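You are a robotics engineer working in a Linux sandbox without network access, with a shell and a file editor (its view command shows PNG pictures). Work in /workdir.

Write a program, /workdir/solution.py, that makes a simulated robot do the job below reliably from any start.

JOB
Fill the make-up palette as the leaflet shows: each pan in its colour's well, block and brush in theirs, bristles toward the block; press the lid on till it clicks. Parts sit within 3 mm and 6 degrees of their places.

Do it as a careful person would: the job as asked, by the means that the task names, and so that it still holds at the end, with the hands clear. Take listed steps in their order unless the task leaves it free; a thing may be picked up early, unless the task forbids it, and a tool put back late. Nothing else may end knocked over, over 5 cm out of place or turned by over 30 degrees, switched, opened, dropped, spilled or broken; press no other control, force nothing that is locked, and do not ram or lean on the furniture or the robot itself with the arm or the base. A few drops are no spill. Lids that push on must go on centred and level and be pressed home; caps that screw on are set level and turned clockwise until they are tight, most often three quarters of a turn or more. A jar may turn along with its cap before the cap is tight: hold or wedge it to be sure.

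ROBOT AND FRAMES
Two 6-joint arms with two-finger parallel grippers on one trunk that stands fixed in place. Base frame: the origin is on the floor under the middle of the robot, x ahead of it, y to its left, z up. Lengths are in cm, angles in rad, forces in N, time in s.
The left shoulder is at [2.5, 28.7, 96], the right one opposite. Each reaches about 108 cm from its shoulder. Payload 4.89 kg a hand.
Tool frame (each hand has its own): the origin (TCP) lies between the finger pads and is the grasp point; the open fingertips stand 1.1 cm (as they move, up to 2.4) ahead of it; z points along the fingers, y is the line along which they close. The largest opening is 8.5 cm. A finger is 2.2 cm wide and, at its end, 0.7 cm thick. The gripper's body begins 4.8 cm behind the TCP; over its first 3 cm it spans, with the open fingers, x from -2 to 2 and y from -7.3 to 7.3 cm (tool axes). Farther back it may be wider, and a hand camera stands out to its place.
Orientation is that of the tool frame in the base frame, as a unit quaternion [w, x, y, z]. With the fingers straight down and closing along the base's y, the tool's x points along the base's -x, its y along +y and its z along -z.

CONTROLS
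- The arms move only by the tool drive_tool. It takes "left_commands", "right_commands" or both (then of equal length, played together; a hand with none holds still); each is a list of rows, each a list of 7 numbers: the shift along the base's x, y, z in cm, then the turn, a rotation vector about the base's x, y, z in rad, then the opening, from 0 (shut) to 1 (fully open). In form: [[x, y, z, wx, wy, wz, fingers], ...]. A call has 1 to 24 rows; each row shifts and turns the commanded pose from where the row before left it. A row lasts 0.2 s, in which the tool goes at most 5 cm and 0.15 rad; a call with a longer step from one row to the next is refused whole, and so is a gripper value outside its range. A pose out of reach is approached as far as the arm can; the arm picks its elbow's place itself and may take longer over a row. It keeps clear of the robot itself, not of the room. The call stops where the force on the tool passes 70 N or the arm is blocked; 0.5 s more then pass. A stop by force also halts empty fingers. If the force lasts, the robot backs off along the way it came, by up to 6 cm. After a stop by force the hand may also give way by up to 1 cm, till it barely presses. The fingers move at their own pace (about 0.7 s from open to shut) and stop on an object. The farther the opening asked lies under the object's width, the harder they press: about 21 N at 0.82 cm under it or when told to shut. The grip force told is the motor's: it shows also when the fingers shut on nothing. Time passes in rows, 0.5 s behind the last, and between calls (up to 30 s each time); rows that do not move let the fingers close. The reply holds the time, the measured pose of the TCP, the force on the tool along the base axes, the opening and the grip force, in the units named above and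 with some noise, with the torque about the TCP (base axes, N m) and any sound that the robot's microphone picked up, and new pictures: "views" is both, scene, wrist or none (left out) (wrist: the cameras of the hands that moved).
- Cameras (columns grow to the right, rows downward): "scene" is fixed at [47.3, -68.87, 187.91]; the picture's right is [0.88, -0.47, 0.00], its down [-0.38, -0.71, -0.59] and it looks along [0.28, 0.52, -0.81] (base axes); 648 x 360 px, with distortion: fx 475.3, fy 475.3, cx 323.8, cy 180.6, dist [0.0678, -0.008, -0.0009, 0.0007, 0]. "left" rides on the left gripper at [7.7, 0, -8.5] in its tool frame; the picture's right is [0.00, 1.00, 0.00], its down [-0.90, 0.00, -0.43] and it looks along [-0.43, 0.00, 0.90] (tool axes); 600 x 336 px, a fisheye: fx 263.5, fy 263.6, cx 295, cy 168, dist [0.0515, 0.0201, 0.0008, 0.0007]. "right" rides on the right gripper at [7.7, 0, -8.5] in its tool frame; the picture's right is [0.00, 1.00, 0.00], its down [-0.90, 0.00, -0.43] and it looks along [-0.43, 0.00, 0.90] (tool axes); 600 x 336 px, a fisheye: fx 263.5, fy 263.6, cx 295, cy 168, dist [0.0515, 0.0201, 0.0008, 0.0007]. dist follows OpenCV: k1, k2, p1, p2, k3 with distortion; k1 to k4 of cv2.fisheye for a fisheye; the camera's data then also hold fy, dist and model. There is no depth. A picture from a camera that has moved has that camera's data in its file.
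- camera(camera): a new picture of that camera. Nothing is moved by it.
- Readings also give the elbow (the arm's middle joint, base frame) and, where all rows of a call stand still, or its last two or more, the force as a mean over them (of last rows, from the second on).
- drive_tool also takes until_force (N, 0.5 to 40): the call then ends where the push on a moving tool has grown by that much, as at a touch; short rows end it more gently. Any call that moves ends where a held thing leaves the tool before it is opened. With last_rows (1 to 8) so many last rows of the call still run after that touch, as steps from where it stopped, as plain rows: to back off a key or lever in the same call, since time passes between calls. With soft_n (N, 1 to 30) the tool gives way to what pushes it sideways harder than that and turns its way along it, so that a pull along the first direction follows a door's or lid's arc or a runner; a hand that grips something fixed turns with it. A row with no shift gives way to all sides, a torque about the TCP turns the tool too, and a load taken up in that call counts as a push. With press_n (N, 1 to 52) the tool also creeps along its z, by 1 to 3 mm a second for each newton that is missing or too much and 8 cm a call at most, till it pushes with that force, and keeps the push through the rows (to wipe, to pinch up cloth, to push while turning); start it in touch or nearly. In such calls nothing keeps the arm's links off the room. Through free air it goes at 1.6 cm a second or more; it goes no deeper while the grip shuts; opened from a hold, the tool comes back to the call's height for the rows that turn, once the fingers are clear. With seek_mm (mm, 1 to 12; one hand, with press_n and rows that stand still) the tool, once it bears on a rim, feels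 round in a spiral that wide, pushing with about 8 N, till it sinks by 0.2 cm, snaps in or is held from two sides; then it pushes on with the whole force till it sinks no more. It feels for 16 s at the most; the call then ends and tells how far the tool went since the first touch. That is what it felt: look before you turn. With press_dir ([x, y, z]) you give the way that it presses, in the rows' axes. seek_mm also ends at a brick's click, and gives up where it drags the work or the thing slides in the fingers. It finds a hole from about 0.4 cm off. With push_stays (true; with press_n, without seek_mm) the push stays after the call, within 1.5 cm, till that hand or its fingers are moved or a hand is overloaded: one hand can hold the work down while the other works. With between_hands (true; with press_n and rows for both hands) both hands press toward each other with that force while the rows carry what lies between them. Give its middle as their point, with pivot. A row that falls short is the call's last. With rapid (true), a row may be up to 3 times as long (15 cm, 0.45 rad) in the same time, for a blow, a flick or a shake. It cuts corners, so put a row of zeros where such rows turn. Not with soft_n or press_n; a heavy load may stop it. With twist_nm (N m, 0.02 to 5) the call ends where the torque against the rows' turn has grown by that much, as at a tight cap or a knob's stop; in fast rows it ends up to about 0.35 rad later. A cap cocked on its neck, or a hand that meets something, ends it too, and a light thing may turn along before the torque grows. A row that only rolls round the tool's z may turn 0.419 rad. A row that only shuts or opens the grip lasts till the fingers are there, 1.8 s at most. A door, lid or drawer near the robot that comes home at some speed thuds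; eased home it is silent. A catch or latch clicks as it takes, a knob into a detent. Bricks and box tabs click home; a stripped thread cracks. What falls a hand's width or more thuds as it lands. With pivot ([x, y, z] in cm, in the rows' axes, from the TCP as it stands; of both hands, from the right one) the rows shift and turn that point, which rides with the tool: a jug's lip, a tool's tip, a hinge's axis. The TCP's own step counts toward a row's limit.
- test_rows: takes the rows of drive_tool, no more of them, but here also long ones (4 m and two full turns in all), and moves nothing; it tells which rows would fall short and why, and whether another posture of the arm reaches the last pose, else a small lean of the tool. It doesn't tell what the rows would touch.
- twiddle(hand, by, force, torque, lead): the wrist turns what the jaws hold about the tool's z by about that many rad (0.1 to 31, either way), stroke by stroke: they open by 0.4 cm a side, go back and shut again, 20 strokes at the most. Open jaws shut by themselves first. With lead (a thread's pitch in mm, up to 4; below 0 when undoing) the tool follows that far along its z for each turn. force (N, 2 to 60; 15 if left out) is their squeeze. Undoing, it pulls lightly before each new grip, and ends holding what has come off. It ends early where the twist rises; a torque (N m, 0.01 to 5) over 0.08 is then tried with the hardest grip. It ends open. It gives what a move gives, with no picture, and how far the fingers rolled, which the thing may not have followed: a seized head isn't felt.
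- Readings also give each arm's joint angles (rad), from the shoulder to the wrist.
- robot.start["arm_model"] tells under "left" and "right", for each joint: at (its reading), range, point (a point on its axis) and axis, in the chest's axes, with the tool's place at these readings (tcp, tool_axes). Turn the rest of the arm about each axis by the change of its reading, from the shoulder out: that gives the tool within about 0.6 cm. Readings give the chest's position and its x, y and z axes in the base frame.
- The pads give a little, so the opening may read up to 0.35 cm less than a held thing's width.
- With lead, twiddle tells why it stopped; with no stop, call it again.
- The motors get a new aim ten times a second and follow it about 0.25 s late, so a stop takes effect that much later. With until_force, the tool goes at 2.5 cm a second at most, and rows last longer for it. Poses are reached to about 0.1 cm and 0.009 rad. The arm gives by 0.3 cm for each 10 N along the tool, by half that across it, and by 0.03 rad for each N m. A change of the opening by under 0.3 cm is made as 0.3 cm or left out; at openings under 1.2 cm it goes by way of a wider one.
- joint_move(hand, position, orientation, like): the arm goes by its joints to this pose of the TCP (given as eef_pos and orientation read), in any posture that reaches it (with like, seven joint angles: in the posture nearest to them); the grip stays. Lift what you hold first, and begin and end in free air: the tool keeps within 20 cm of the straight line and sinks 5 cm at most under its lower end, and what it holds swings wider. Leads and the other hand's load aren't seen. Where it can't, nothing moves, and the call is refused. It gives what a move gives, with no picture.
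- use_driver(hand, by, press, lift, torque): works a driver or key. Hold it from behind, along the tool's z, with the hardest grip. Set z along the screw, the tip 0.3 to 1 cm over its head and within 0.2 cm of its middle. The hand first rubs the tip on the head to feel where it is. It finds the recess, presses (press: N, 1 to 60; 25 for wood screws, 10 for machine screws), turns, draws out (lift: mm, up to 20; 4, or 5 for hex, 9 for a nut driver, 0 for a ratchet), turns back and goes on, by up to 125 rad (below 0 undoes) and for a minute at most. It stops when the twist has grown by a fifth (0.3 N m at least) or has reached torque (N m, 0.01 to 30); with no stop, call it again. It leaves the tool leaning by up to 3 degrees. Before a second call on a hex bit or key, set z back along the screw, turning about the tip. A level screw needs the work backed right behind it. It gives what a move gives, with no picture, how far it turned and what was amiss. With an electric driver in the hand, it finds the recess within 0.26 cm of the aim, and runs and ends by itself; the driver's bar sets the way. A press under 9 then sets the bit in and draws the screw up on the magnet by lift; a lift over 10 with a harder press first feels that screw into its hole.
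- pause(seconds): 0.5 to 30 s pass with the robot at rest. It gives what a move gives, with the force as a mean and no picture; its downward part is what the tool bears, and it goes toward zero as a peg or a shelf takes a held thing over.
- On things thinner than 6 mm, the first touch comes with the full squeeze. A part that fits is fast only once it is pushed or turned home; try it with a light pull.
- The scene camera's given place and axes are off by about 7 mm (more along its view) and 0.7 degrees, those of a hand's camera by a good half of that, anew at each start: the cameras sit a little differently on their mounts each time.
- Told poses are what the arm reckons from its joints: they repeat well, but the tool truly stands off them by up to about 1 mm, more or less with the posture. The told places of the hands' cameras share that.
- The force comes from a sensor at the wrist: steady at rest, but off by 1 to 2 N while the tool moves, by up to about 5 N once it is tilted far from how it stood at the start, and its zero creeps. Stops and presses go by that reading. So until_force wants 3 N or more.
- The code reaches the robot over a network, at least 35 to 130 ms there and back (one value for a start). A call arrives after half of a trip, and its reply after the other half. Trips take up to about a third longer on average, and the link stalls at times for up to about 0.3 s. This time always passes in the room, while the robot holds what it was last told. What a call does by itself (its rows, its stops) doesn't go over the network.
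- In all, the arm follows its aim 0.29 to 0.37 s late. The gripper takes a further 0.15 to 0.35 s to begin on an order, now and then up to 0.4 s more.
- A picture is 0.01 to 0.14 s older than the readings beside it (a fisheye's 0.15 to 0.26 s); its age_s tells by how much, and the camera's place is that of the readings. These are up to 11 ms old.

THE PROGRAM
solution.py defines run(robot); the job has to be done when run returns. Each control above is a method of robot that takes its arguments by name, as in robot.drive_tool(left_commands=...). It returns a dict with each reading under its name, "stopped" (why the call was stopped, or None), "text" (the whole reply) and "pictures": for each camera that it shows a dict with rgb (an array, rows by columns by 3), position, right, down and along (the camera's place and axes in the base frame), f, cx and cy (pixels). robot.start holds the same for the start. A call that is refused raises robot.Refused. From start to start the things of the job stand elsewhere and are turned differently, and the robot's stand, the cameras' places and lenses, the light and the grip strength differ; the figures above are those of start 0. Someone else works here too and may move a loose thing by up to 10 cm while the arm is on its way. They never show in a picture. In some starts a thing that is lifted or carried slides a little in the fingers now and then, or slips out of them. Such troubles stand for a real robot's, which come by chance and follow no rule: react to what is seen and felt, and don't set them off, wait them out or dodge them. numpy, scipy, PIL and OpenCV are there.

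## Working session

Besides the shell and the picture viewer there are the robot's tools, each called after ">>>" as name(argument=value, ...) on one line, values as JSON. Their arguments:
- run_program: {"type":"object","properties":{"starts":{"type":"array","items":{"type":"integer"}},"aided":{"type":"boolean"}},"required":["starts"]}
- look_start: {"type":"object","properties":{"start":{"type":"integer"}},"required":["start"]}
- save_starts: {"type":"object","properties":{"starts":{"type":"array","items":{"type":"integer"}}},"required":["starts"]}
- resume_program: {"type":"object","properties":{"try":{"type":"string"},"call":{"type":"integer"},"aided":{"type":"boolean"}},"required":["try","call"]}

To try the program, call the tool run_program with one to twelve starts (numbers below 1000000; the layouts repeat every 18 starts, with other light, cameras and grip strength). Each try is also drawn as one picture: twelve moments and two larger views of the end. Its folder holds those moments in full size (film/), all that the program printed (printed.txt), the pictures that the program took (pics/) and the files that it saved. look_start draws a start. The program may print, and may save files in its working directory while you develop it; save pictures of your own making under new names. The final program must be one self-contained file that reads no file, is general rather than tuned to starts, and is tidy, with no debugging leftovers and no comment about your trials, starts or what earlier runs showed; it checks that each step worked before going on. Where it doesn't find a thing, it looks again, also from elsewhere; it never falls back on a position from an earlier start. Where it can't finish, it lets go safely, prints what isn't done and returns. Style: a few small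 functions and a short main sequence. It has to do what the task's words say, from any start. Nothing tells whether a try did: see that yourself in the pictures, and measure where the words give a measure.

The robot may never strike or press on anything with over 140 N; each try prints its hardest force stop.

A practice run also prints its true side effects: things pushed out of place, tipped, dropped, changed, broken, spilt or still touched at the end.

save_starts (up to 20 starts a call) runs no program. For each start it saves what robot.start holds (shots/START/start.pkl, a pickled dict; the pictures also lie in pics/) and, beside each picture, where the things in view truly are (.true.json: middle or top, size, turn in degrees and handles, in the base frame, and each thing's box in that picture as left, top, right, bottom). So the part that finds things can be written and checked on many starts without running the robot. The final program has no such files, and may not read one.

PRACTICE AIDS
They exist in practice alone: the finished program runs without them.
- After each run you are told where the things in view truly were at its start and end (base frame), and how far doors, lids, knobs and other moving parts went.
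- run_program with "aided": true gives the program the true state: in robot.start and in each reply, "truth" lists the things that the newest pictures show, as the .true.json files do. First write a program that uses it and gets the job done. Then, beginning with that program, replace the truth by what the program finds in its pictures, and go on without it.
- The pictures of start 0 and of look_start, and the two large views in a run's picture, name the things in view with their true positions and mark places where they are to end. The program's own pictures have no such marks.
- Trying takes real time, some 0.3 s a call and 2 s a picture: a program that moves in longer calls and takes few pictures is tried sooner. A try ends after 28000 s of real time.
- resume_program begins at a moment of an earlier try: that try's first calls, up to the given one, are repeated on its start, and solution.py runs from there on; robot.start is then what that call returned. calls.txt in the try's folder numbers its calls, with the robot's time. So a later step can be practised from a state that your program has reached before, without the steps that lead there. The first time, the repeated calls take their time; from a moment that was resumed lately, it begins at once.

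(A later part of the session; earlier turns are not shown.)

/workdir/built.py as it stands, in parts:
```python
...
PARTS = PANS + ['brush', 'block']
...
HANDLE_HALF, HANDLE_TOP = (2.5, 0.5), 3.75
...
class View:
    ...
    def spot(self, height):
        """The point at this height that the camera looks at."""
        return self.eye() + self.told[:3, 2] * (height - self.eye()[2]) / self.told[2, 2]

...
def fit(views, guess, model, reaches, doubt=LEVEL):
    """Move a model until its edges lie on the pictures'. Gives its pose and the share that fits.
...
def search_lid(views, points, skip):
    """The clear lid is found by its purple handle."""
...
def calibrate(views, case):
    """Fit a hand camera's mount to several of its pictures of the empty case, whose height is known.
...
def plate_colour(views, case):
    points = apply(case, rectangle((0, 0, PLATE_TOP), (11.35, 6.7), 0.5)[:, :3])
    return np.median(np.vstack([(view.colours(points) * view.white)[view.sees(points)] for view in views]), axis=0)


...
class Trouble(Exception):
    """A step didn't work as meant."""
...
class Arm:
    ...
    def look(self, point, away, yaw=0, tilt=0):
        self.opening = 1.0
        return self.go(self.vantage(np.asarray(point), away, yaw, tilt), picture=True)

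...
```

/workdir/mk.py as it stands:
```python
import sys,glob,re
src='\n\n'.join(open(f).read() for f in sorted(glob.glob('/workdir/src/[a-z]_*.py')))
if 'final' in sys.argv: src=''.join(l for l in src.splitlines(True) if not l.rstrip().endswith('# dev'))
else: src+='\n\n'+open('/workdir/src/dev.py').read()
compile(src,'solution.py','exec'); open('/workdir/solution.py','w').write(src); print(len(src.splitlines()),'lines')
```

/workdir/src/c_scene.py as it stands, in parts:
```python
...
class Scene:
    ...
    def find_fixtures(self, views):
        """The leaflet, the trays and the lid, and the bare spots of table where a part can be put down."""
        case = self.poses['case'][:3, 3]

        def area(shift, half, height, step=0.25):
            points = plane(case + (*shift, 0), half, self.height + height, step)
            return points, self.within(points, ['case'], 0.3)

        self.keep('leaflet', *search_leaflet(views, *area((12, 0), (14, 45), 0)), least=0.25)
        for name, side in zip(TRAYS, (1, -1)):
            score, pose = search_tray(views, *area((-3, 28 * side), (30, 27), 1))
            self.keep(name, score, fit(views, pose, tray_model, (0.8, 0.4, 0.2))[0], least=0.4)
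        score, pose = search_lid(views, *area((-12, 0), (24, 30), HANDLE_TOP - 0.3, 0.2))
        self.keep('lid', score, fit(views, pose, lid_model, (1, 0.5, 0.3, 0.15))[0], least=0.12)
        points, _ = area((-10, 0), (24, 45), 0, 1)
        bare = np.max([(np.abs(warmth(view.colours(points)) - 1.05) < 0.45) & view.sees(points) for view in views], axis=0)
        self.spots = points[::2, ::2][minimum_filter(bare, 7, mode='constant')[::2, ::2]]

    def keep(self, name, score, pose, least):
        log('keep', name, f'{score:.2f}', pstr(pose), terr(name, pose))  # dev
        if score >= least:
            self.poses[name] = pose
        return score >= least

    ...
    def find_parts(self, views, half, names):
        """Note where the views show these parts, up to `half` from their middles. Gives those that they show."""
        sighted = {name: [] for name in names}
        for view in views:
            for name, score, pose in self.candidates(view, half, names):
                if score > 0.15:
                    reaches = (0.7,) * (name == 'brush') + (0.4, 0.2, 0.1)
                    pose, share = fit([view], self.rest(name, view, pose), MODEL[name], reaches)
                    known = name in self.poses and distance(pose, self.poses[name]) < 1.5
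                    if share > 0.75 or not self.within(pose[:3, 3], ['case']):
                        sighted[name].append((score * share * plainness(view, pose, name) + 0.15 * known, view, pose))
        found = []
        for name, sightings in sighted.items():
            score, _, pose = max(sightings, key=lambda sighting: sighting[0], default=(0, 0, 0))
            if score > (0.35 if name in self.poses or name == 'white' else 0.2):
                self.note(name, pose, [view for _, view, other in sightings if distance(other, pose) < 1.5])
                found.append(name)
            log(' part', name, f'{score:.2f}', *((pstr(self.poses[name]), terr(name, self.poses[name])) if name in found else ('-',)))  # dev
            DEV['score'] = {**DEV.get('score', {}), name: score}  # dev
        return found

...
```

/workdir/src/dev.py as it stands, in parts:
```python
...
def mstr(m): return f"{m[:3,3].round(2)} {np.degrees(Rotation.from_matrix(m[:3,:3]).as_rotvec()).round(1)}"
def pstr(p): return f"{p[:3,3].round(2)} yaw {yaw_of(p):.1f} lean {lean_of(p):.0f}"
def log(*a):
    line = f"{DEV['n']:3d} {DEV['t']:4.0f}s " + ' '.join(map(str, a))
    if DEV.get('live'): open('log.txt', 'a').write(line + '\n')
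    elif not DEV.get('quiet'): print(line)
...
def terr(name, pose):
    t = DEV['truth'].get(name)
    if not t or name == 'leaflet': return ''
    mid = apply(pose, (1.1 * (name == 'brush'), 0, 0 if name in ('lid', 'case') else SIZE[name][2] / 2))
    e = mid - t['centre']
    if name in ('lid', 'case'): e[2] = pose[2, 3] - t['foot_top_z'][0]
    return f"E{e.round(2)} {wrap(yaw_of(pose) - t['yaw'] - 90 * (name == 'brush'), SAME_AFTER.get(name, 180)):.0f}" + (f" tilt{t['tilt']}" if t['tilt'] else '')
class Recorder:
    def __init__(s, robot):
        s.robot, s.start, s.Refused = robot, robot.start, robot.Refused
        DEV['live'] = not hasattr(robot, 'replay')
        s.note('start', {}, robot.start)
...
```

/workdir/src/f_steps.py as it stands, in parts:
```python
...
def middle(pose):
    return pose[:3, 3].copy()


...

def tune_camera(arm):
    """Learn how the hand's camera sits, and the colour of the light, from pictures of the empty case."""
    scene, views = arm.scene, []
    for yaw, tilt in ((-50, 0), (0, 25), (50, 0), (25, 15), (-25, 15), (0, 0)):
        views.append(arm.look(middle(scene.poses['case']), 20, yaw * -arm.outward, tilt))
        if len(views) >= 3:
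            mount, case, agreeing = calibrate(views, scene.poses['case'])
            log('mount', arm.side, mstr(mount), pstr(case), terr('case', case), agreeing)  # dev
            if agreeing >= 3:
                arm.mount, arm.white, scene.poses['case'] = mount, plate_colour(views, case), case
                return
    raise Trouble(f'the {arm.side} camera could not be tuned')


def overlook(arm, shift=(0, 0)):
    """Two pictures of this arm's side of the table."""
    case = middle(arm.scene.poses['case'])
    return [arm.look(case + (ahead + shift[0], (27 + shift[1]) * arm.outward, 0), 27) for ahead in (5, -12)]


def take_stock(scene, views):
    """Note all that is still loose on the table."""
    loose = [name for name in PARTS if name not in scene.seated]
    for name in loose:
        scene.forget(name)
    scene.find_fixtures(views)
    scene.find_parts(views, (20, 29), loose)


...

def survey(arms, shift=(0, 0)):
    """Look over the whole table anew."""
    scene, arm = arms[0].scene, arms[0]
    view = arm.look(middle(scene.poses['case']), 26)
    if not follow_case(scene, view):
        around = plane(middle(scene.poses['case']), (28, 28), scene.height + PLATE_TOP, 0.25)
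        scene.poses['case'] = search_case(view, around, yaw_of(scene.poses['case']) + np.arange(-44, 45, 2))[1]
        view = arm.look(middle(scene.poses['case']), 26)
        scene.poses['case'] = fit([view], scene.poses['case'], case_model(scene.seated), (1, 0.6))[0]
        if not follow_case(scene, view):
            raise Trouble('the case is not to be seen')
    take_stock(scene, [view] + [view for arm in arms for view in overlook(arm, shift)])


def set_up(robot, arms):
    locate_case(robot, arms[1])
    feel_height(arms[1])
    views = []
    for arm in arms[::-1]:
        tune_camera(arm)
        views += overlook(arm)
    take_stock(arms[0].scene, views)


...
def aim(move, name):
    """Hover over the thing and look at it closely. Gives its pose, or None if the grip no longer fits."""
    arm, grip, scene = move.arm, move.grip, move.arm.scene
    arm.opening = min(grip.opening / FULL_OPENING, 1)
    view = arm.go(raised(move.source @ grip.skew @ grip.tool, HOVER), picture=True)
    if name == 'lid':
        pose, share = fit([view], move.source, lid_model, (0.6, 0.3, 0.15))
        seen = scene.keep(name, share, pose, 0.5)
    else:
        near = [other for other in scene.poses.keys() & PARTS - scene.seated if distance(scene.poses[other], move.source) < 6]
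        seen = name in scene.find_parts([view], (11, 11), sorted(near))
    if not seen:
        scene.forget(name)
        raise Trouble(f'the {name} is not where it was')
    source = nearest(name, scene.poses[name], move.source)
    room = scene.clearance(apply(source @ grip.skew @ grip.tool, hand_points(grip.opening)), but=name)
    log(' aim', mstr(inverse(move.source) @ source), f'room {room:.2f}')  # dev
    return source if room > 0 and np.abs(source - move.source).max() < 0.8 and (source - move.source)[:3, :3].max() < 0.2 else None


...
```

View /workdir/tmp/sheet.png

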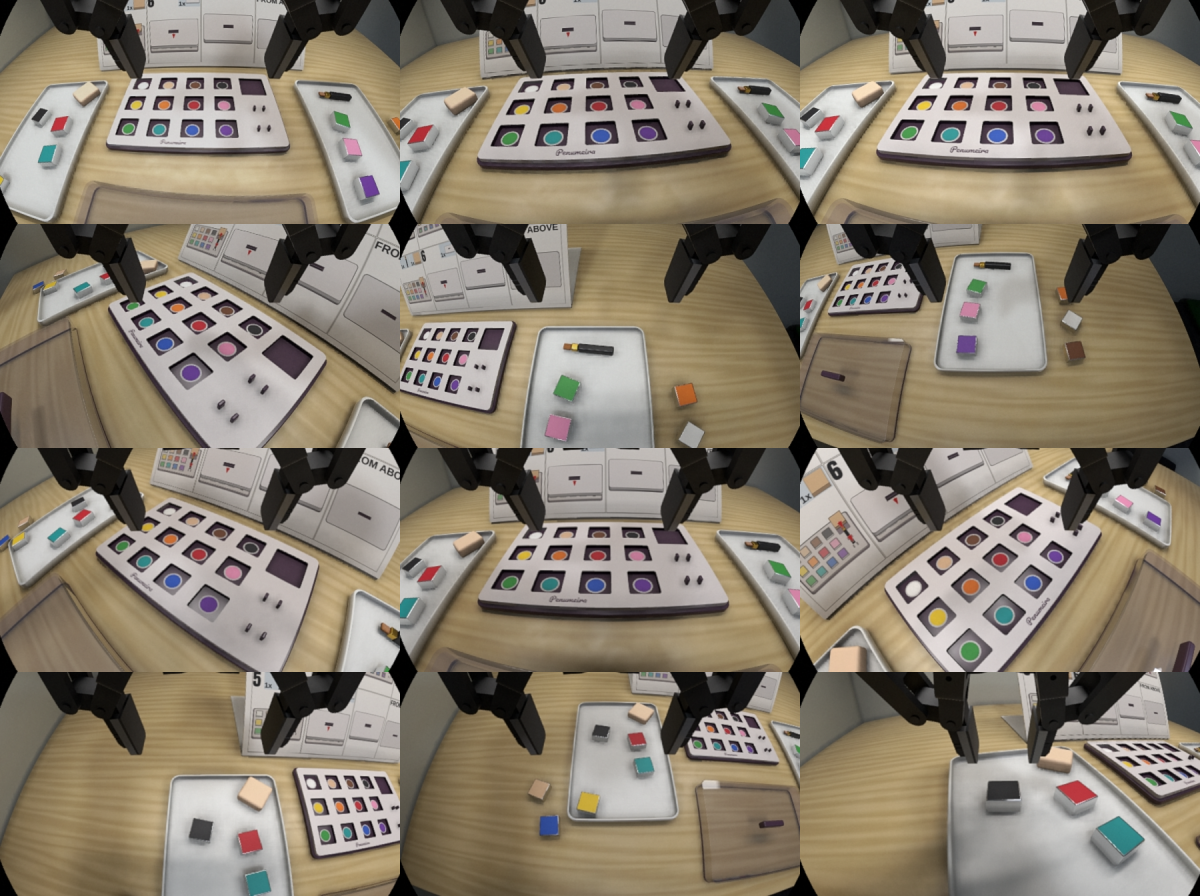

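```bash
cd /workdir && python3 - <<'EOF'
p='/workdir/src/f_steps.py'; s=open(p).read()
s=s.replace("scene.poses.keys() & PARTS - scene.seated","(scene.poses.keys() & PARTS) - scene.seated")
a=s.index('def tune_camera'); b=s.index('def take_stock')
s=s[:a]+'''def overlook(arm, shift=0):
    """Two pictures of this arm's side of the table."""
    case = middle(arm.scene.poses['case'])
    return [arm.look(case + (ahead + shift, (27 + shift) * arm.outward, 0), 27) for ahead in (-12, 5)]


def tune_camera(arm, views):
    """Learn how the hand's camera sits, and the colour of the light, from these and more pictures of the empty case."""
    scene, close = arm.scene, []
    for yaw, tilt in ((-50, 0), (0, 25), (50, 0), (25, 15), (-25, 15), (0, 0)):
        close.append(arm.look(middle(scene.poses['case']), 20, yaw * arm.outward, tilt))
        if len(close) >= 3:
            mount, case, agreeing = calibrate(views + close, scene.poses['case'])
            log('mount', arm.side, mstr(mount), pstr(case), terr('case', case), agreeing)  # dev
            if agreeing >= 4:
                arm.mount, arm.white, scene.poses['case'] = mount, plate_colour(close, case), case
                for view in views:
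                    view.white = arm.white
                return
    raise Trouble(f'the {arm.side} camera could not be tuned')


def front_view(arm, shift=0):
    return arm.look(middle(arm.scene.poses['case']) + (shift - 17, 0, 0), 27)


'''+s[b:]
s=s.replace("def survey(arms, shift=(0, 0))","def survey(arms, shift=0)")
s=s.replace("take_stock(scene, [view] + [view for arm in arms for view in overlook(arm, shift)])","take_stock(scene, [front_view(arm, shift), view] + overlook(arms[0], shift) + overlook(arms[1], shift))")
s=s.replace('''        tune_camera(arm)
        views += overlook(arm)
    take_stock(arms[0].scene, views)''','''        views += overlook(arm)
        tune_camera(arm, views[-2:])
    take_stock(arms[0].scene, [front_view(arms[0])] + views)''')
open(p,'w').write(s)
p='/workdir/src/c_scene.py'; s=open(p).read()
s=s.replace('''        score, pose = search_lid(views, *area((-12, 0), (24, 30), HANDLE_TOP - 0.3, 0.2))
        self.keep('lid', score, fit(views, pose, lid_model, (1, 0.5, 0.3, 0.15))[0], least=0.12)
''','''        for view in views:
            pose = search_lid([view], *area(view.spot(self.height)[:2] - case[:2], (20, 29), HANDLE_TOP - 0.3, 0.2))[1]
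            pose, share = fit([view], pose, lid_model, (1, 0.5, 0.3, 0.15))
            if self.keep('lid', share, pose, least=0.55):
                break
''')
open(p,'w').write(s)
p='/workdir/src/dev.py'; s=open(p).read()
s=s.replace("not hasattr(robot, 'replay')","type(robot).__name__ != 'Replay'")
open(p,'w').write(s)
EOF
cat runs/011_start0/calls.txt | head -12; python3 mk.py
```

```text
1 2.9 s drive_tool
2 6.7 s drive_tool
3 9.8 s drive_tool
4 14.0 s drive_tool
5 15.2 s drive_tool
6 16.1 s drive_tool
7 18.0 s drive_tool
8 19.6 s drive_tool
9 22.3 s drive_tool
10 25.4 s drive_tool
11 27.6 s drive_tool
12 30.1 s drive_tool
1259 lines
```

>>> run_program(starts=[0,1,3,7], aided=true)

```text
start 0: the program ran to its end; ended at 1240 s after 505 calls; force stops 0; side effects: none; picture: runs/012_start0/film.png
truly, at the start (base frame, cm): palette case middle [94.5, 7.4, 75.0], turned -91.0 degrees; white pan middle [84.6, -30.4, 74.6], turned 144.0 degrees; beige pan middle [81.2, 44.2, 74.6], turned -21.0 degrees; brown pan middle [79.4, -29.9, 74.6], turned -173.0 degrees; black pan middle [91.9, 34.8, 75.0], turned -103.0 degrees; yellow pan middle [79.0, 36.5, 75.0], turned 167.0 degrees; orange pan middle [89.9, -30.3, 74.6], turned -83.0 degrees; red pan middle [90.2, 28.7, 75.0], turned -170.0 degrees; pink pan middle [86.1, -14.2, 75.0], turned -100.0 degrees; green pan middle [91.0, -14.9, 75.0], turned 160.0 degrees; teal pan middle [85.0, 28.1, 75.0], turned 99.0 degrees; blue pan middle [75.7, 41.9, 74.6], turned 95.0 degrees; purple pan middle [80.3, -14.2, 75.0], turned -91.0 degrees; blending block middle [97.2, 27.1, 75.1], turned -35.0 degrees; lip brush middle [96.8, -17.3, 75.0], turned -6.0 degrees; palette lid middle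 [73.9, 7.7, 75.9], turned -93.0 degrees
truly, at the end (base frame, cm): palette case middle [94.6, 7.4, 75.0], turned -91.0 degrees; white pan middle [99.1, 16.7, 75.4], turned -91.0 degrees; beige pan middle [99.0, 12.3, 75.4], turned 0.0 degrees; brown pan middle [66.6, -11.7, 74.6], turned -120.0 degrees; black pan middle [92.2, 35.0, 75.0], turned -104.0 degrees; yellow pan middle [80.1, 26.3, 75.0], turned 166.0 degrees; orange pan middle [94.3, 12.4, 75.7], turned -1.0 degrees; red pan middle [94.6, 8.0, 75.4], turned 180.0 degrees; pink pan middle [94.6, 3.6, 75.4], turned -91.0 degrees; green pan middle [91.2, -14.8, 75.0], turned 161.0 degrees; teal pan middle [84.9, 28.5, 75.0], turned 102.0 degrees; blue pan middle [75.5, 41.8, 74.6], turned 93.0 degrees; purple pan middle [90.1, 3.7, 75.4], turned -91.0 degrees; blending block middle [98.3, -1.2, 75.7], turned -1.0 degrees; lip brush middle [92.2, -1.2, 75.8], turned -91.0 degrees; palette lid middle [73.9, 7.7, 75.9], turned -93.0 degrees
Not in place: black, brown, yellow, blue, teal, green, lid

start 1: the program ran to its end; ended at 662 s after 262 calls; force stops 0; side effects: none; picture: runs/012_start1/film.png
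truly, at the start (base frame, cm): palette case middle [86.7, 0.9, 75.0], turned -89.0 degrees; white pan middle [75.3, -25.8, 75.0], turned -77.0 degrees; beige pan middle [80.5, 39.3, 74.6], turned -44.0 degrees; brown pan middle [84.2, -33.0, 74.6], turned 25.0 degrees; black pan middle [86.9, 29.8, 75.0], turned -103.0 degrees; yellow pan middle [77.1, 28.8, 75.0], turned 93.0 degrees; orange pan middle [82.5, -26.1, 75.0], turned 159.0 degrees; red pan middle [87.8, 21.0, 75.0], turned 12.0 degrees; pink pan middle [81.1, -19.2, 75.0], turned -100.0 degrees; green pan middle [101.6, -23.3, 74.6], turned 88.0 degrees; teal pan middle [81.1, 23.2, 75.0], turned -89.0 degrees; blue pan middle [75.3, 23.2, 75.0], turned -78.0 degrees; purple pan middle [75.3, -19.2, 75.0], turned -91.0 degrees; blending block middle [91.8, 26.5, 75.1], turned -84.0 degrees; lip brush middle [91.8, -22.3, 75.0], turned -6.0 degrees; palette lid middle [68.5, 3.1, 75.9], turned -95.0 degrees
truly, at the end (base frame, cm): palette case middle [86.8, 0.9, 75.0], turned -89.0 degrees; white pan middle [91.0, 10.3, 75.4], turned 1.0 degrees; beige pan middle [91.1, 5.9, 75.4], turned -89.0 degrees; brown pan middle [91.2, 1.5, 75.4], turned 91.0 degrees; black pan middle [91.2, -2.9, 75.4], turned -89.0 degrees; yellow pan middle [86.6, 10.2, 75.4], turned 91.0 degrees; orange pan middle [86.7, 5.8, 75.4], turned -179.0 degrees; red pan middle [86.8, 1.4, 75.4], turned 91.0 degrees; pink pan middle [86.9, -3.0, 75.4], turned -89.0 degrees; green pan middle [82.2, 10.2, 75.4], turned 91.0 degrees; teal pan middle [82.3, 5.8, 75.4], turned -89.0 degrees; blue pan middle [82.4, 1.4, 75.4], turned -89.0 degrees; purple pan middle [82.4, -3.0, 75.4], turned -89.0 degrees; blending block middle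 [90.7, -7.6, 75.7], turned -89.0 degrees; lip brush middle [84.6, -7.8, 75.8], turned -89.0 degrees; palette lid middle [68.5, 3.1, 75.9], turned -95.0 degrees
Not in place: block, lid

start 3: the program ran to its end; ended at 649 s after 279 calls; force stops 0; side effects: none; picture: runs/012_start3/film.png
truly, at the start (base frame, cm): palette case middle [88.6, 13.0, 75.0], turned -93.0 degrees; white pan middle [74.7, -14.0, 75.0], turned -77.0 degrees; beige pan middle [81.7, 49.1, 74.6], turned -172.0 degrees; brown pan middle [84.8, -23.4, 74.6], turned 154.0 degrees; black pan middle [84.8, 39.4, 75.0], turned -136.0 degrees; yellow pan middle [73.6, 41.5, 75.0], turned 19.0 degrees; orange pan middle [78.9, -25.8, 74.6], turned 45.0 degrees; red pan middle [86.9, 33.2, 75.0], turned -81.0 degrees; pink pan middle [81.1, -9.2, 75.0], turned -100.0 degrees; green pan middle [96.8, -3.7, 74.6], turned -150.0 degrees; teal pan middle [81.1, 33.2, 75.0], turned -89.0 degrees; blue pan middle [75.3, 33.2, 75.0], turned -78.0 degrees; purple pan middle [75.3, -9.2, 75.0], turned -91.0 degrees; blending block middle [92.3, 31.1, 75.1], turned 90.0 degrees; lip brush middle [97.5, -12.1, 74.6], turned 175.0 degrees; palette lid middle [68.4, 13.5, 75.9], turned -83.0 degrees
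truly, at the end (base frame, cm): palette case middle [88.6, 13.1, 75.0], turned -93.0 degrees; white pan middle [93.5, 22.2, 75.4], turned -93.0 degrees; beige pan middle [93.3, 17.8, 75.4], turned 176.0 degrees; brown pan middle [93.0, 13.5, 75.4], turned 178.0 degrees; black pan middle [92.8, 9.0, 75.4], turned 177.0 degrees; yellow pan middle [89.1, 22.4, 75.4], turned -4.0 degrees; orange pan middle [88.8, 18.0, 75.4], turned 88.0 degrees; red pan middle [88.6, 13.7, 75.4], turned -93.0 degrees; pink pan middle [88.5, 9.3, 75.4], turned -93.0 degrees; green pan middle [84.7, 22.7, 75.4], turned -93.0 degrees; teal pan middle [84.5, 18.3, 75.4], turned -93.0 degrees; blue pan middle [84.3, 13.9, 75.4], turned -93.0 degrees; purple pan middle [84.1, 9.5, 75.4], turned -93.0 degrees; blending block middle [91.9, 4.3, 75.5], turned 87.0 degrees; lip brush middle [85.8, 4.6, 75.8], turned -92.0 degrees; palette lid middle [88.6, 13.1, 76.7], turned -93.0 degrees
The palette is filled and shut.

start 7: the program ran to its end; ended at 879 s after 378 calls; force stops 0; side effects: none; picture: runs/012_start7/film.png
truly, at the start (base frame, cm): palette case middle [88.4, 14.6, 75.0], turned -90.0 degrees; white pan middle [83.7, -20.2, 74.6], turned -47.0 degrees; beige pan middle [80.4, 52.3, 74.6], turned -169.0 degrees; brown pan middle [80.0, -11.7, 75.0], turned -74.0 degrees; black pan middle [85.1, 44.4, 75.0], turned -1.0 degrees; yellow pan middle [75.3, 44.8, 75.0], turned -87.0 degrees; orange pan middle [85.8, -11.5, 75.0], turned -92.0 degrees; red pan middle [86.9, 38.2, 75.0], turned -81.0 degrees; pink pan middle [79.8, -5.1, 75.0], turned -98.0 degrees; green pan middle [85.6, -4.9, 75.0], turned -77.0 degrees; teal pan middle [81.1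, 38.2, 75.0], turned -89.0 degrees; blue pan middle [73.5, 37.6, 75.0], turned -83.0 degrees; purple pan middle [74.0, -5.3, 75.0], turned -89.0 degrees; blending block middle [91.8, 41.5, 75.1], turned -84.0 degrees; lip brush middle [90.6, -7.9, 75.0], turned -4.0 degrees; palette lid middle [69.9, 18.8, 75.9], turned -92.0 degrees
truly, at the end (base frame, cm): palette case middle [88.9, 17.6, 75.0], turned -90.0 degrees; white pan middle [93.3, 27.1, 75.4], turned 0.0 degrees; beige pan middle [93.3, 22.6, 75.4], turned 90.0 degrees; brown pan middle [93.2, 18.3, 75.4], turned -90.0 degrees; black pan middle [93.3, 13.8, 75.4], turned 0.0 degrees; yellow pan middle [88.8, 27.0, 75.4], turned -90.0 degrees; orange pan middle [88.9, 22.6, 75.4], turned -90.0 degrees; red pan middle [88.9, 18.3, 75.4], turned -90.0 degrees; pink pan middle [88.9, 13.8, 75.4], turned -90.0 degrees; green pan middle [84.5, 27.0, 75.4], turned -90.0 degrees; teal pan middle [81.1, 38.5, 75.0], turned -88.0 degrees; blue pan middle [73.4, 37.9, 75.0], turned -82.0 degrees; purple pan middle [84.5, 13.8, 75.4], turned -90.0 degrees; blending block middle [92.7, 9.1, 75.5], turned -90.0 degrees; lip brush middle [86.5, 9.0, 75.8], turned -90.0 degrees; palette lid middle [69.9, 18.8, 75.9], turned -92.0 degrees
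Not in place: blue, teal, lid
```

```bash
cd /workdir; ls runs/012_start3; grep -v " part \| keep " runs/012_start3/log.txt | cut -c1-190 | head -130
```

```text
calls.pkl
calls.txt
film
film.png
log.txt
pics
printed.txt
solution.py
  2    6s case 0.73 0.99 [89.14 13.03 74.34] yaw -92.7 lean 0 E[0.54 0.03 0.34] 0
  5   14s height 74.06768386331547 [-0. 30.  0.] [0.4, 1.4, 0.6]
 11   27s mount right [ 0.   -0.38  0.05] [ 0.2 -0.1  0.1] [88.73 13.01 74.07] yaw -92.8 lean 0 E[0.13 0.01 0.07] 0 4
 17   44s mount left [-0.27  0.3   0.05] [-0.2 -0.1 -0.1] [88.6  13.11 74.07] yaw -92.8 lean 0 E[0.   0.11 0.07] 0 5
 18   47s MOVE black L5/45>-3c0.3
 19   72s  aim [-0.02 -0.04  0.  ] [ 0.   0.  -1.1] room 1.99
 21   75s  down [-0.06  0.   -0.01] [0.1 0.1 0.1] None [0.0, -0.4, 0.5]
 22   77s  gap 2.81 29.8 [0.0, -0.3, 0.5]
 23   80s  case 0.95 [-0.   -0.01  0.  ] [ 0.  0. -0.] E[-0.01  0.12  0.07] 0
 23   80s  held 0.75 [-0.09  0.02  0.  ] [-0.   1.2  0. ] E[ 0.01 -0.07  0.04] 0 gap 2.81
 24   82s  above [ 0.04 -0.03  1.26] [ 0.3 -0.4 -0.1]
 25   85s  in [ 0.01 -0.05  0.07] [ 0.3  0.2 -0.1] stopped in row 14 (left hand): the force on the tool changed by as much as was asked; the commanded pose now lies on the row's line, as far
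 27   88s  sits black 1.00 0.06 0.2 free 1.00 [-0.02  0.35 -0.54] [-2.2  0.  -0.2] E[0.   0.01 0.02] 0
 27   88s MOVE brown R0/65>57c2.4 relay
 29   96s  aim [0.03 0.03 0.  ] [0.  0.  0.7] room 0.75
 31   99s  down [-0.03  0.04  0.02] [0.1 0.1 0.2] None [0.0, 0.3, 0.6]
 32  100s  gap 2.81 25.7 [0.0, 0.5, 0.7]
 33  104s  held 0.50 [ 0.12 -0.06  0.  ] [ 0.   0.1 -0. ] E[0.08 0.09 0.02] 0 tilt1 gap 2.81
 34  105s  above [-0.1  -0.05  1.19] [-0.2  0.1 -0.1]
 35  109s  in [0.06 0.02 0.  ] [-0.2  0.1  0.4] stopped in row 14 (right hand): the force on the tool changed by as much as was asked; the commanded pose now lies on the row's line, as far a
 37  112s MOVE brown L5/-33>-3c0.4
 39  120s TROUBLE the brown is not where it was
 39  120s MOVE beige L0/9>-3c0.1
 40  124s  aim [0.15 0.04 0.  ] [ 0.   0.  -1.6] room 1.72
 42  128s  down [ 0.01 -0.07  0.01] [0.2 0.  0. ] None [0.3, 0.0, 0.7]
 43  129s  gap 2.81 23.7 [0.8, -0.2, 0.7]
 44  132s  case 0.95 [0.04 0.02 0.  ] [ 0.  0. -0.] E[0.01 0.08 0.07] 0
 44  132s  held 0.60 [-0.08  0.04 -0.  ] [-0.  -0.1  0. ] E[-0.04 -0.01  0.12] 0 tilt1 gap 2.81
 45  134s  above [0.06 0.01 1.19] [-0.3 -0.1 -0.1]
 46  136s  in [ 0.04 -0.02  0.53] [ 0.3  0.3 -0.1] stopped in row 9 (left hand): the force on the tool changed by as much as was asked; the commanded pose now lies on the row's line, as far 
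 47  138s  case 0.95 [-0.   -0.01  0.  ] [ 0.  0. -0.] E[0.01 0.08 0.07] 0
 47  138s  held 0.63 [-0.    0.03  0.  ] [-0.  -0.1  0. ] E[-0.07 -0.01  0.1 ] 0 tilt1 gap 2.81
 48  139s  above [-0.02  0.04  1.26] [ 0.3  0.2 -0. ]
 49  142s  in [-0.05  0.03  0.43] [ 0.2  0.1 -0. ] stopped in row 9 (left hand): the force on the tool changed by as much as was asked; the commanded pose now lies on the row's line, as far 
 50  144s  case 0.95 [-0.  0.  0.] [ 0.  0. -0.] E[0.01 0.09 0.07] 0
 50  144s  held 0.60 [-0.    0.02  0.  ] [-0.  -0.1  0. ] E[-0.05  0.    0.09] 0 tilt1 gap 2.81
 51  145s  above [ 0.07 -0.06  1.16] [ 0.1 -0.1  0.1]
 52  147s  in [ 0.08 -0.03  0.55] [ 0.1 -0.1  0.1] stopped in row 8 (left hand): the force on the tool changed by as much as was asked; the commanded pose now lies on the row's line, as far 
 53  149s  case 0.95 [0.01 0.   0.  ] [0. 0. 0.] E[0.01 0.08 0.07] 0
 53  149s  held 0.73 [0.12 0.01 0.  ] [-0.  0. -0.] E[0.05 0.05 0.03] 0 gap 2.81
 54  150s  above [-0.07  0.01  1.21] [ 0.  -0.   0.1]
 55  154s  in [0.03 0.03 0.08] [ 0.2 -0.  -0.5] stopped in row 12 (left hand): the force on the tool changed by as much as was asked; the commanded pose now lies on the row's line, as far al
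 57  157s  sits beige 0.80 0.04 0.5 free 0.98 [-0.18  0.12 -0.02] [5.5 7.8 2.6] E[0.05 0.06 0.02] 0
 57  157s MOVE white L0/14>-3c0.5
 58  161s  aim [-0.14  0.09  0.  ] [ 0.   0.  -0.5] room 0.51
 60  164s  down [0.01 0.03 0.03] [ 0.1  0.1 -0. ] None [0.2, -0.4, 0.3]
 61  165s  gap 2.81 23.6 [0.0, -0.6, 0.2]
 62  169s  case 0.95 [ 0.   -0.02  0.  ] [0. 0. 0.] E[-0.01  0.08  0.07] 0
 62  169s  held 0.53 [-0.15  0.04 -0.  ] [-0.  -0.2  0. ] E[-0.1  -0.07  0.07] 0 gap 2.81
 63  170s  above [ 0.07 -0.02  1.24] [-0.2 -0.3  0.2]
 64  173s  in [0.03 0.03 0.51] [ 0.3  0.3 -0.3] stopped in row 10 (left hand): the force on the tool changed by as much as was asked; the commanded pose now lies on the row's line, as far al
 65  175s  case 0.95 [0.02 0.02 0.  ] [0. 0. 0.] E[0.01 0.06 0.07] 0
 65  175s  held 0.45 [-0.02  0.02  0.  ] [-0.  -0.1  0. ] E[-0.1  -0.03  0.03] 0 gap 2.81
 66  176s  above [ 0.02 -0.02  1.16] [ 0.4  0.1 -0.3]
 67  178s  in [ 0.02 -0.06  0.52] [-0.3  0.   0.2] stopped in row 9 (left hand): the force on the tool changed by as much as was asked; the commanded pose now lies on the row's line, as far 
 68  180s  case 0.95 [-0.01 -0.    0.  ] [ 0.  0. -0.] E[0.   0.07 0.07] 0
 68  180s  held 0.65 [0.15 0.02 0.01] [-0.   0.1 -0. ] E[0.04 0.05 0.1 ] -0 tilt1 gap 2.81
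 69  182s  above [ 0.07 -0.05  1.24] [-0.1 -0.1  0.2]
 70  185s  in [ 0.07 -0.    0.06] [-0.1 -0.1  0.2] stopped in row 13 (left hand): the force on the tool changed by as much as was asked; the commanded pose now lies on the row's line, as far
 72  188s  sits white 1.00 0.06 0.2 free 0.98 [-0.11  0.02  0.02] [-1.2  4.1  1.2] E[-0.04  0.04  0.02] 0
 72  188s MOVE pink L5/-7>-3c0.2
 73  192s  aim [-0.15  0.08  0.  ] [ 0.   0.  -2.7] room 1.41
 75  195s  down [-0.03 -0.02 -0.03] [-0.1 -0.1  0.1] None [0.4, -0.1, 0.5]
 76  197s  gap 2.81 23.8 [0.7, 0.3, 1.1]
 77  199s  case 0.96 [-0.04  0.02  0.  ] [0.  0.  0.1] E[0.03 0.1  0.07] 0
 77  199s  held 0.71 [0.11 0.03 0.01] [-0.  -0.2 -0. ] E[ 0.05 -0.02  0.06] 0 gap 2.81
 78  200s  above [0.01 0.01 1.27] [ 0.2 -0.1  0.3]
 79  203s  in [ 0.04 -0.02  0.45] [0.2 0.  0.3] stopped in row 10 (left hand): the force on the tool changed by as much as was asked; the commanded pose now lies on the row's line, as far al
 80  205s  case 0.97 [ 0. -0.  0.] [0. 0. 0.] E[0.03 0.1  0.07] 0
 80  205s  held 0.74 [-0.04  0.02 -0.  ] [-0.  -0.2 -0. ] E[0.03 0.04 0.11] 0 gap 2.81
 81  206s  above [-0.03 -0.04  1.18] [ 0.2 -0.1 -0.1]
 82  210s  in [ 0.01 -0.08  0.06] [-0.2  0.2 -0. ] stopped in row 14 (left hand): the force on the tool changed by as much as was asked; the commanded pose now lies on the row's line, as far
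 84  213s  sits pink 0.82 0.04 0.6 free 0.95 [ 0.03  0.17 -0.11] [ 6.1 -0.2 -0.8] E[0.04 0.1  0.02] 0
 84  213s MOVE red L-0/9>-3c0.4
 85  216s  aim [0.04 0.02 0.  ] [0.  0.  0.3] room 1.52
 87  220s  down [-0.01  0.02  0.03] [ 0.3  0.1 -0. ] None [0.2, 0.0, 0.4]
 88  222s  gap 2.81 29.7 [0.3, 0.0, 0.4]
 89  224s  case 0.92 [-0.   -0.01  0.  ] [ 0.  0. -0.] E[0.01 0.11 0.07] 0
 89  224s  held 0.61 [0.03 0.02 0.  ] [-0.   0.1 -0. ] E[ 0.08 -0.03  0.02] 0 gap 2.81
 90  226s  above [0.04 0.07 1.19] [ 0.1 -0.2  0.1]
 91  228s  in [ 0.09 -0.01  0.45] [ 0.  -0.2  0.1] stopped in row 11 (left hand): the force on the tool changed by as much as was asked; the commanded pose now lies on the row's line, as far
 92  230s  case 0.92 [0.02 0.01 0.  ] [0. 0. 0.] E[0.03 0.08 0.07] 0
 92  230s  held 0.58 [-0.03  0.02 -0.  ] [ 0.  0. -0.] E[ 0.05 -0.05  0.04] -0 gap 2.81
 93  232s  above [-0.04  0.02  1.2 ] [-0.3 -0.   0.1]
 94  235s  in [-0.   -0.    0.04] [ 0.1 -0.   0.1] stopped in row 14 (left hand): the force on the tool changed by as much as was asked; the commanded pose now lies on the row's line, as far
 96  238s  sits red 1.00 0.06 0.4 free 1.00 [-0.08  0.26 -0.54] [-0.2  1.1  0.8] E[ 0.06 -0.02  0.02] 0
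 96  238s MOVE orange L25/-44>-3c1.1
 97  242s  aim [-0.38 -0.07  0.  ] [ 0.   0.  -2.5] room 2.33
 99  246s  down [0.05 0.06 0.02] [ 0.  -0.2  0.1] None [0.3, 0.6, 0.5]
100  247s  gap 2.81 23.9 [0.4, 0.4, 0.1]
101  251s  case 0.95 [ 0.02 -0.01  0.  ] [ 0.  0. -0.] E[0.02 0.06 0.07] 0
101  251s  held 0.93 [0.14 0.07 0.01] [-0.1  0.5  0. ] E[0.02 0.05 0.11] -1 gap 2.81
102  252s  above [-0.02 -0.02  1.14] [-0.2  0.2  0.3]
103  254s  in [-0.01  0.02  0.49] [-0.2  0.2  0.3] stopped in row 9 (left hand): the force on the tool changed by as much as was asked; the commanded pose now lies on the row's line, as far 
104  256s  case 0.94 [-0.04  0.01  0.  ] [0. 0. 0.] E[0.03 0.1  0.07] 0
104  256s  held 0.95 [0.02 0.04 0.  ] [-0.   0.4  0. ] E[-0.03  0.12  0.06] -1 tilt1 gap 2.81
105  258s  above [0.02 0.   1.15] [ 0.2  0.2 -0.2]
106  260s  in [-0.   -0.02  0.47] [ 0.2  0.2 -0.2] stopped in row 8 (left hand): the force on the tool changed by as much as was asked; the commanded pose now lies on the row's line, as far 
107  262s  case 0.93 [0.05 0.01 0.  ] [ 0.  0. -0.] E[0.04 0.05 0.07] 0
107  262s  held 0.95 [ 0.05 -0.01 -0.  ] [-0.   0.3  0. ] E[0.05 0.07 0.06] -1 tilt1 gap 2.81
108  263s  above [-0.03  0.06  1.19] [ 0.2 -0.1 -0.1]
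109  266s  in [-0.02  0.01  0.08] [-0.2  0.5 -0.2] stopped in row 13 (left hand): the force on the tool changed by as much as was asked; the commanded pose now lies on the row's line, as far
111  270s  sits orange 1.00 0.06 1.1 free 1.00 [-0.05  0.34 -0.36] [-1.9 -0.8  1. ] E[0.08 0.05 0.02] -1
111  270s MOVE yellow L30/19>-3c4.0
112  274s  aim [-0.02 -0.01  0.  ] [ 0.   0.  -0.1] room 0.09
114  277s  down [ 0.01  0.05 -0.  ] [-0.   0.2 -0.2] None [0.5, -0.8, 1.2]
115  279s  gap 2.84 24.0 [0.5, -0.8, 1.5]
116  281s  case 0.93 [-0.02 -0.03  0.  ] [ 0.  0. -0.] E[0.01 0.08 0.07] 0
116  281s  held 0.93 [ 0.04  0.05 -0.  ] [-0.   0.5 -0. ] E[-0.09 -0.01  0.07] 2 tilt1 gap 2.84
117  283s  above [-0.03  0.03  1.2 ] [ 0.1 -0.2 -0.4]
118  286s  in [-0.01 -0.01  0.42] [ 0.1 -0.2 -0.4] stopped in row 11 (left hand): the force on the tool changed by as much as was asked; the commanded pose now lies on the row's line, as far
119  287s  case 0.93 [-0.    0.01  0.  ] [0. 0. 0.] E[0.03 0.08 0.07] 0
119  287s  held 0.93 [ 0.1   0.03 -0.  ] [ 0.  -0.7 -0. ] E[0.06 0.05 0.07] 2 tilt1 gap 2.81
120  289s  above [ 0.04 -0.01  1.2 ] [ 0.1  0.3 -0.5]
121  292s  in [0.04 0.02 0.04] [ 0.1 -0.   0. ] stopped in row 14 (left hand): the force on the tool changed by as much as was asked; the commanded pose now lies on the row's line, as far al
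123  295s  sits yellow 0.86 0.04 1.0 free 1.00 [-0.04  0.48 -0.46] [-2.5 -0.6 -0.9] E[-0.02  0.07  0.02] 1
123  295s MOVE purple L0/-1>-3c0.2
124  299s  aim [-0.03  0.03  0.  ] [0.  0.  1.2] room 1.54
126  302s  down [-0.01  0.01  0.04] [0.1 0.  0. ] None [-0.1, 0.1, 0.4]
127  304s  gap 2.81 29.7 [0.1, 0.1, 0.4]
128  307s  case 0.93 [-0.04  0.02  0.  ] [0. 0. 0.] E[0.05 0.12 0.07] 0
128  307s  held 0.73 [-0.02  0.03  0.  ] [-0. -0. -0.] E[-0.   -0.04  0.13] -1 tilt1 gap 2.81
129  308s  above [ 0.02 -0.01  1.21] [-0.  -0.4 -0.4]
130  312s  in [-0.02 -0.05  0.08] [-0.5  0.3  0.2] stopped in row 13 (left hand): the force on the tool changed by as much as was asked; the commanded pose now lies on the row's line, as far
132  315s  sits purple 1.00 0.00 0.5 free 1.00 [-0.12  0.11 -0.26] [-1.5  5.8  2. ] E[0.07 0.03 0.02] 0
132  315s MOVE blue L0/11>-3c0.4
133  318s  aim [0.02 0.01 0.  ] [0.  0.  1.4] room 1.47
135  322s  down [ 0.02  0.02 -0.  ] [-0.2 -0.  -0. ] None [0.9, -0.2, 0.6]
136  323s  gap 2.81 23.9 [0.5, -0.5, 0.8]
137  326s  case 0.92 [0.02 0.   0.  ] [ 0.  0. -0.] E[0.05 0.1  0.07] 0
```

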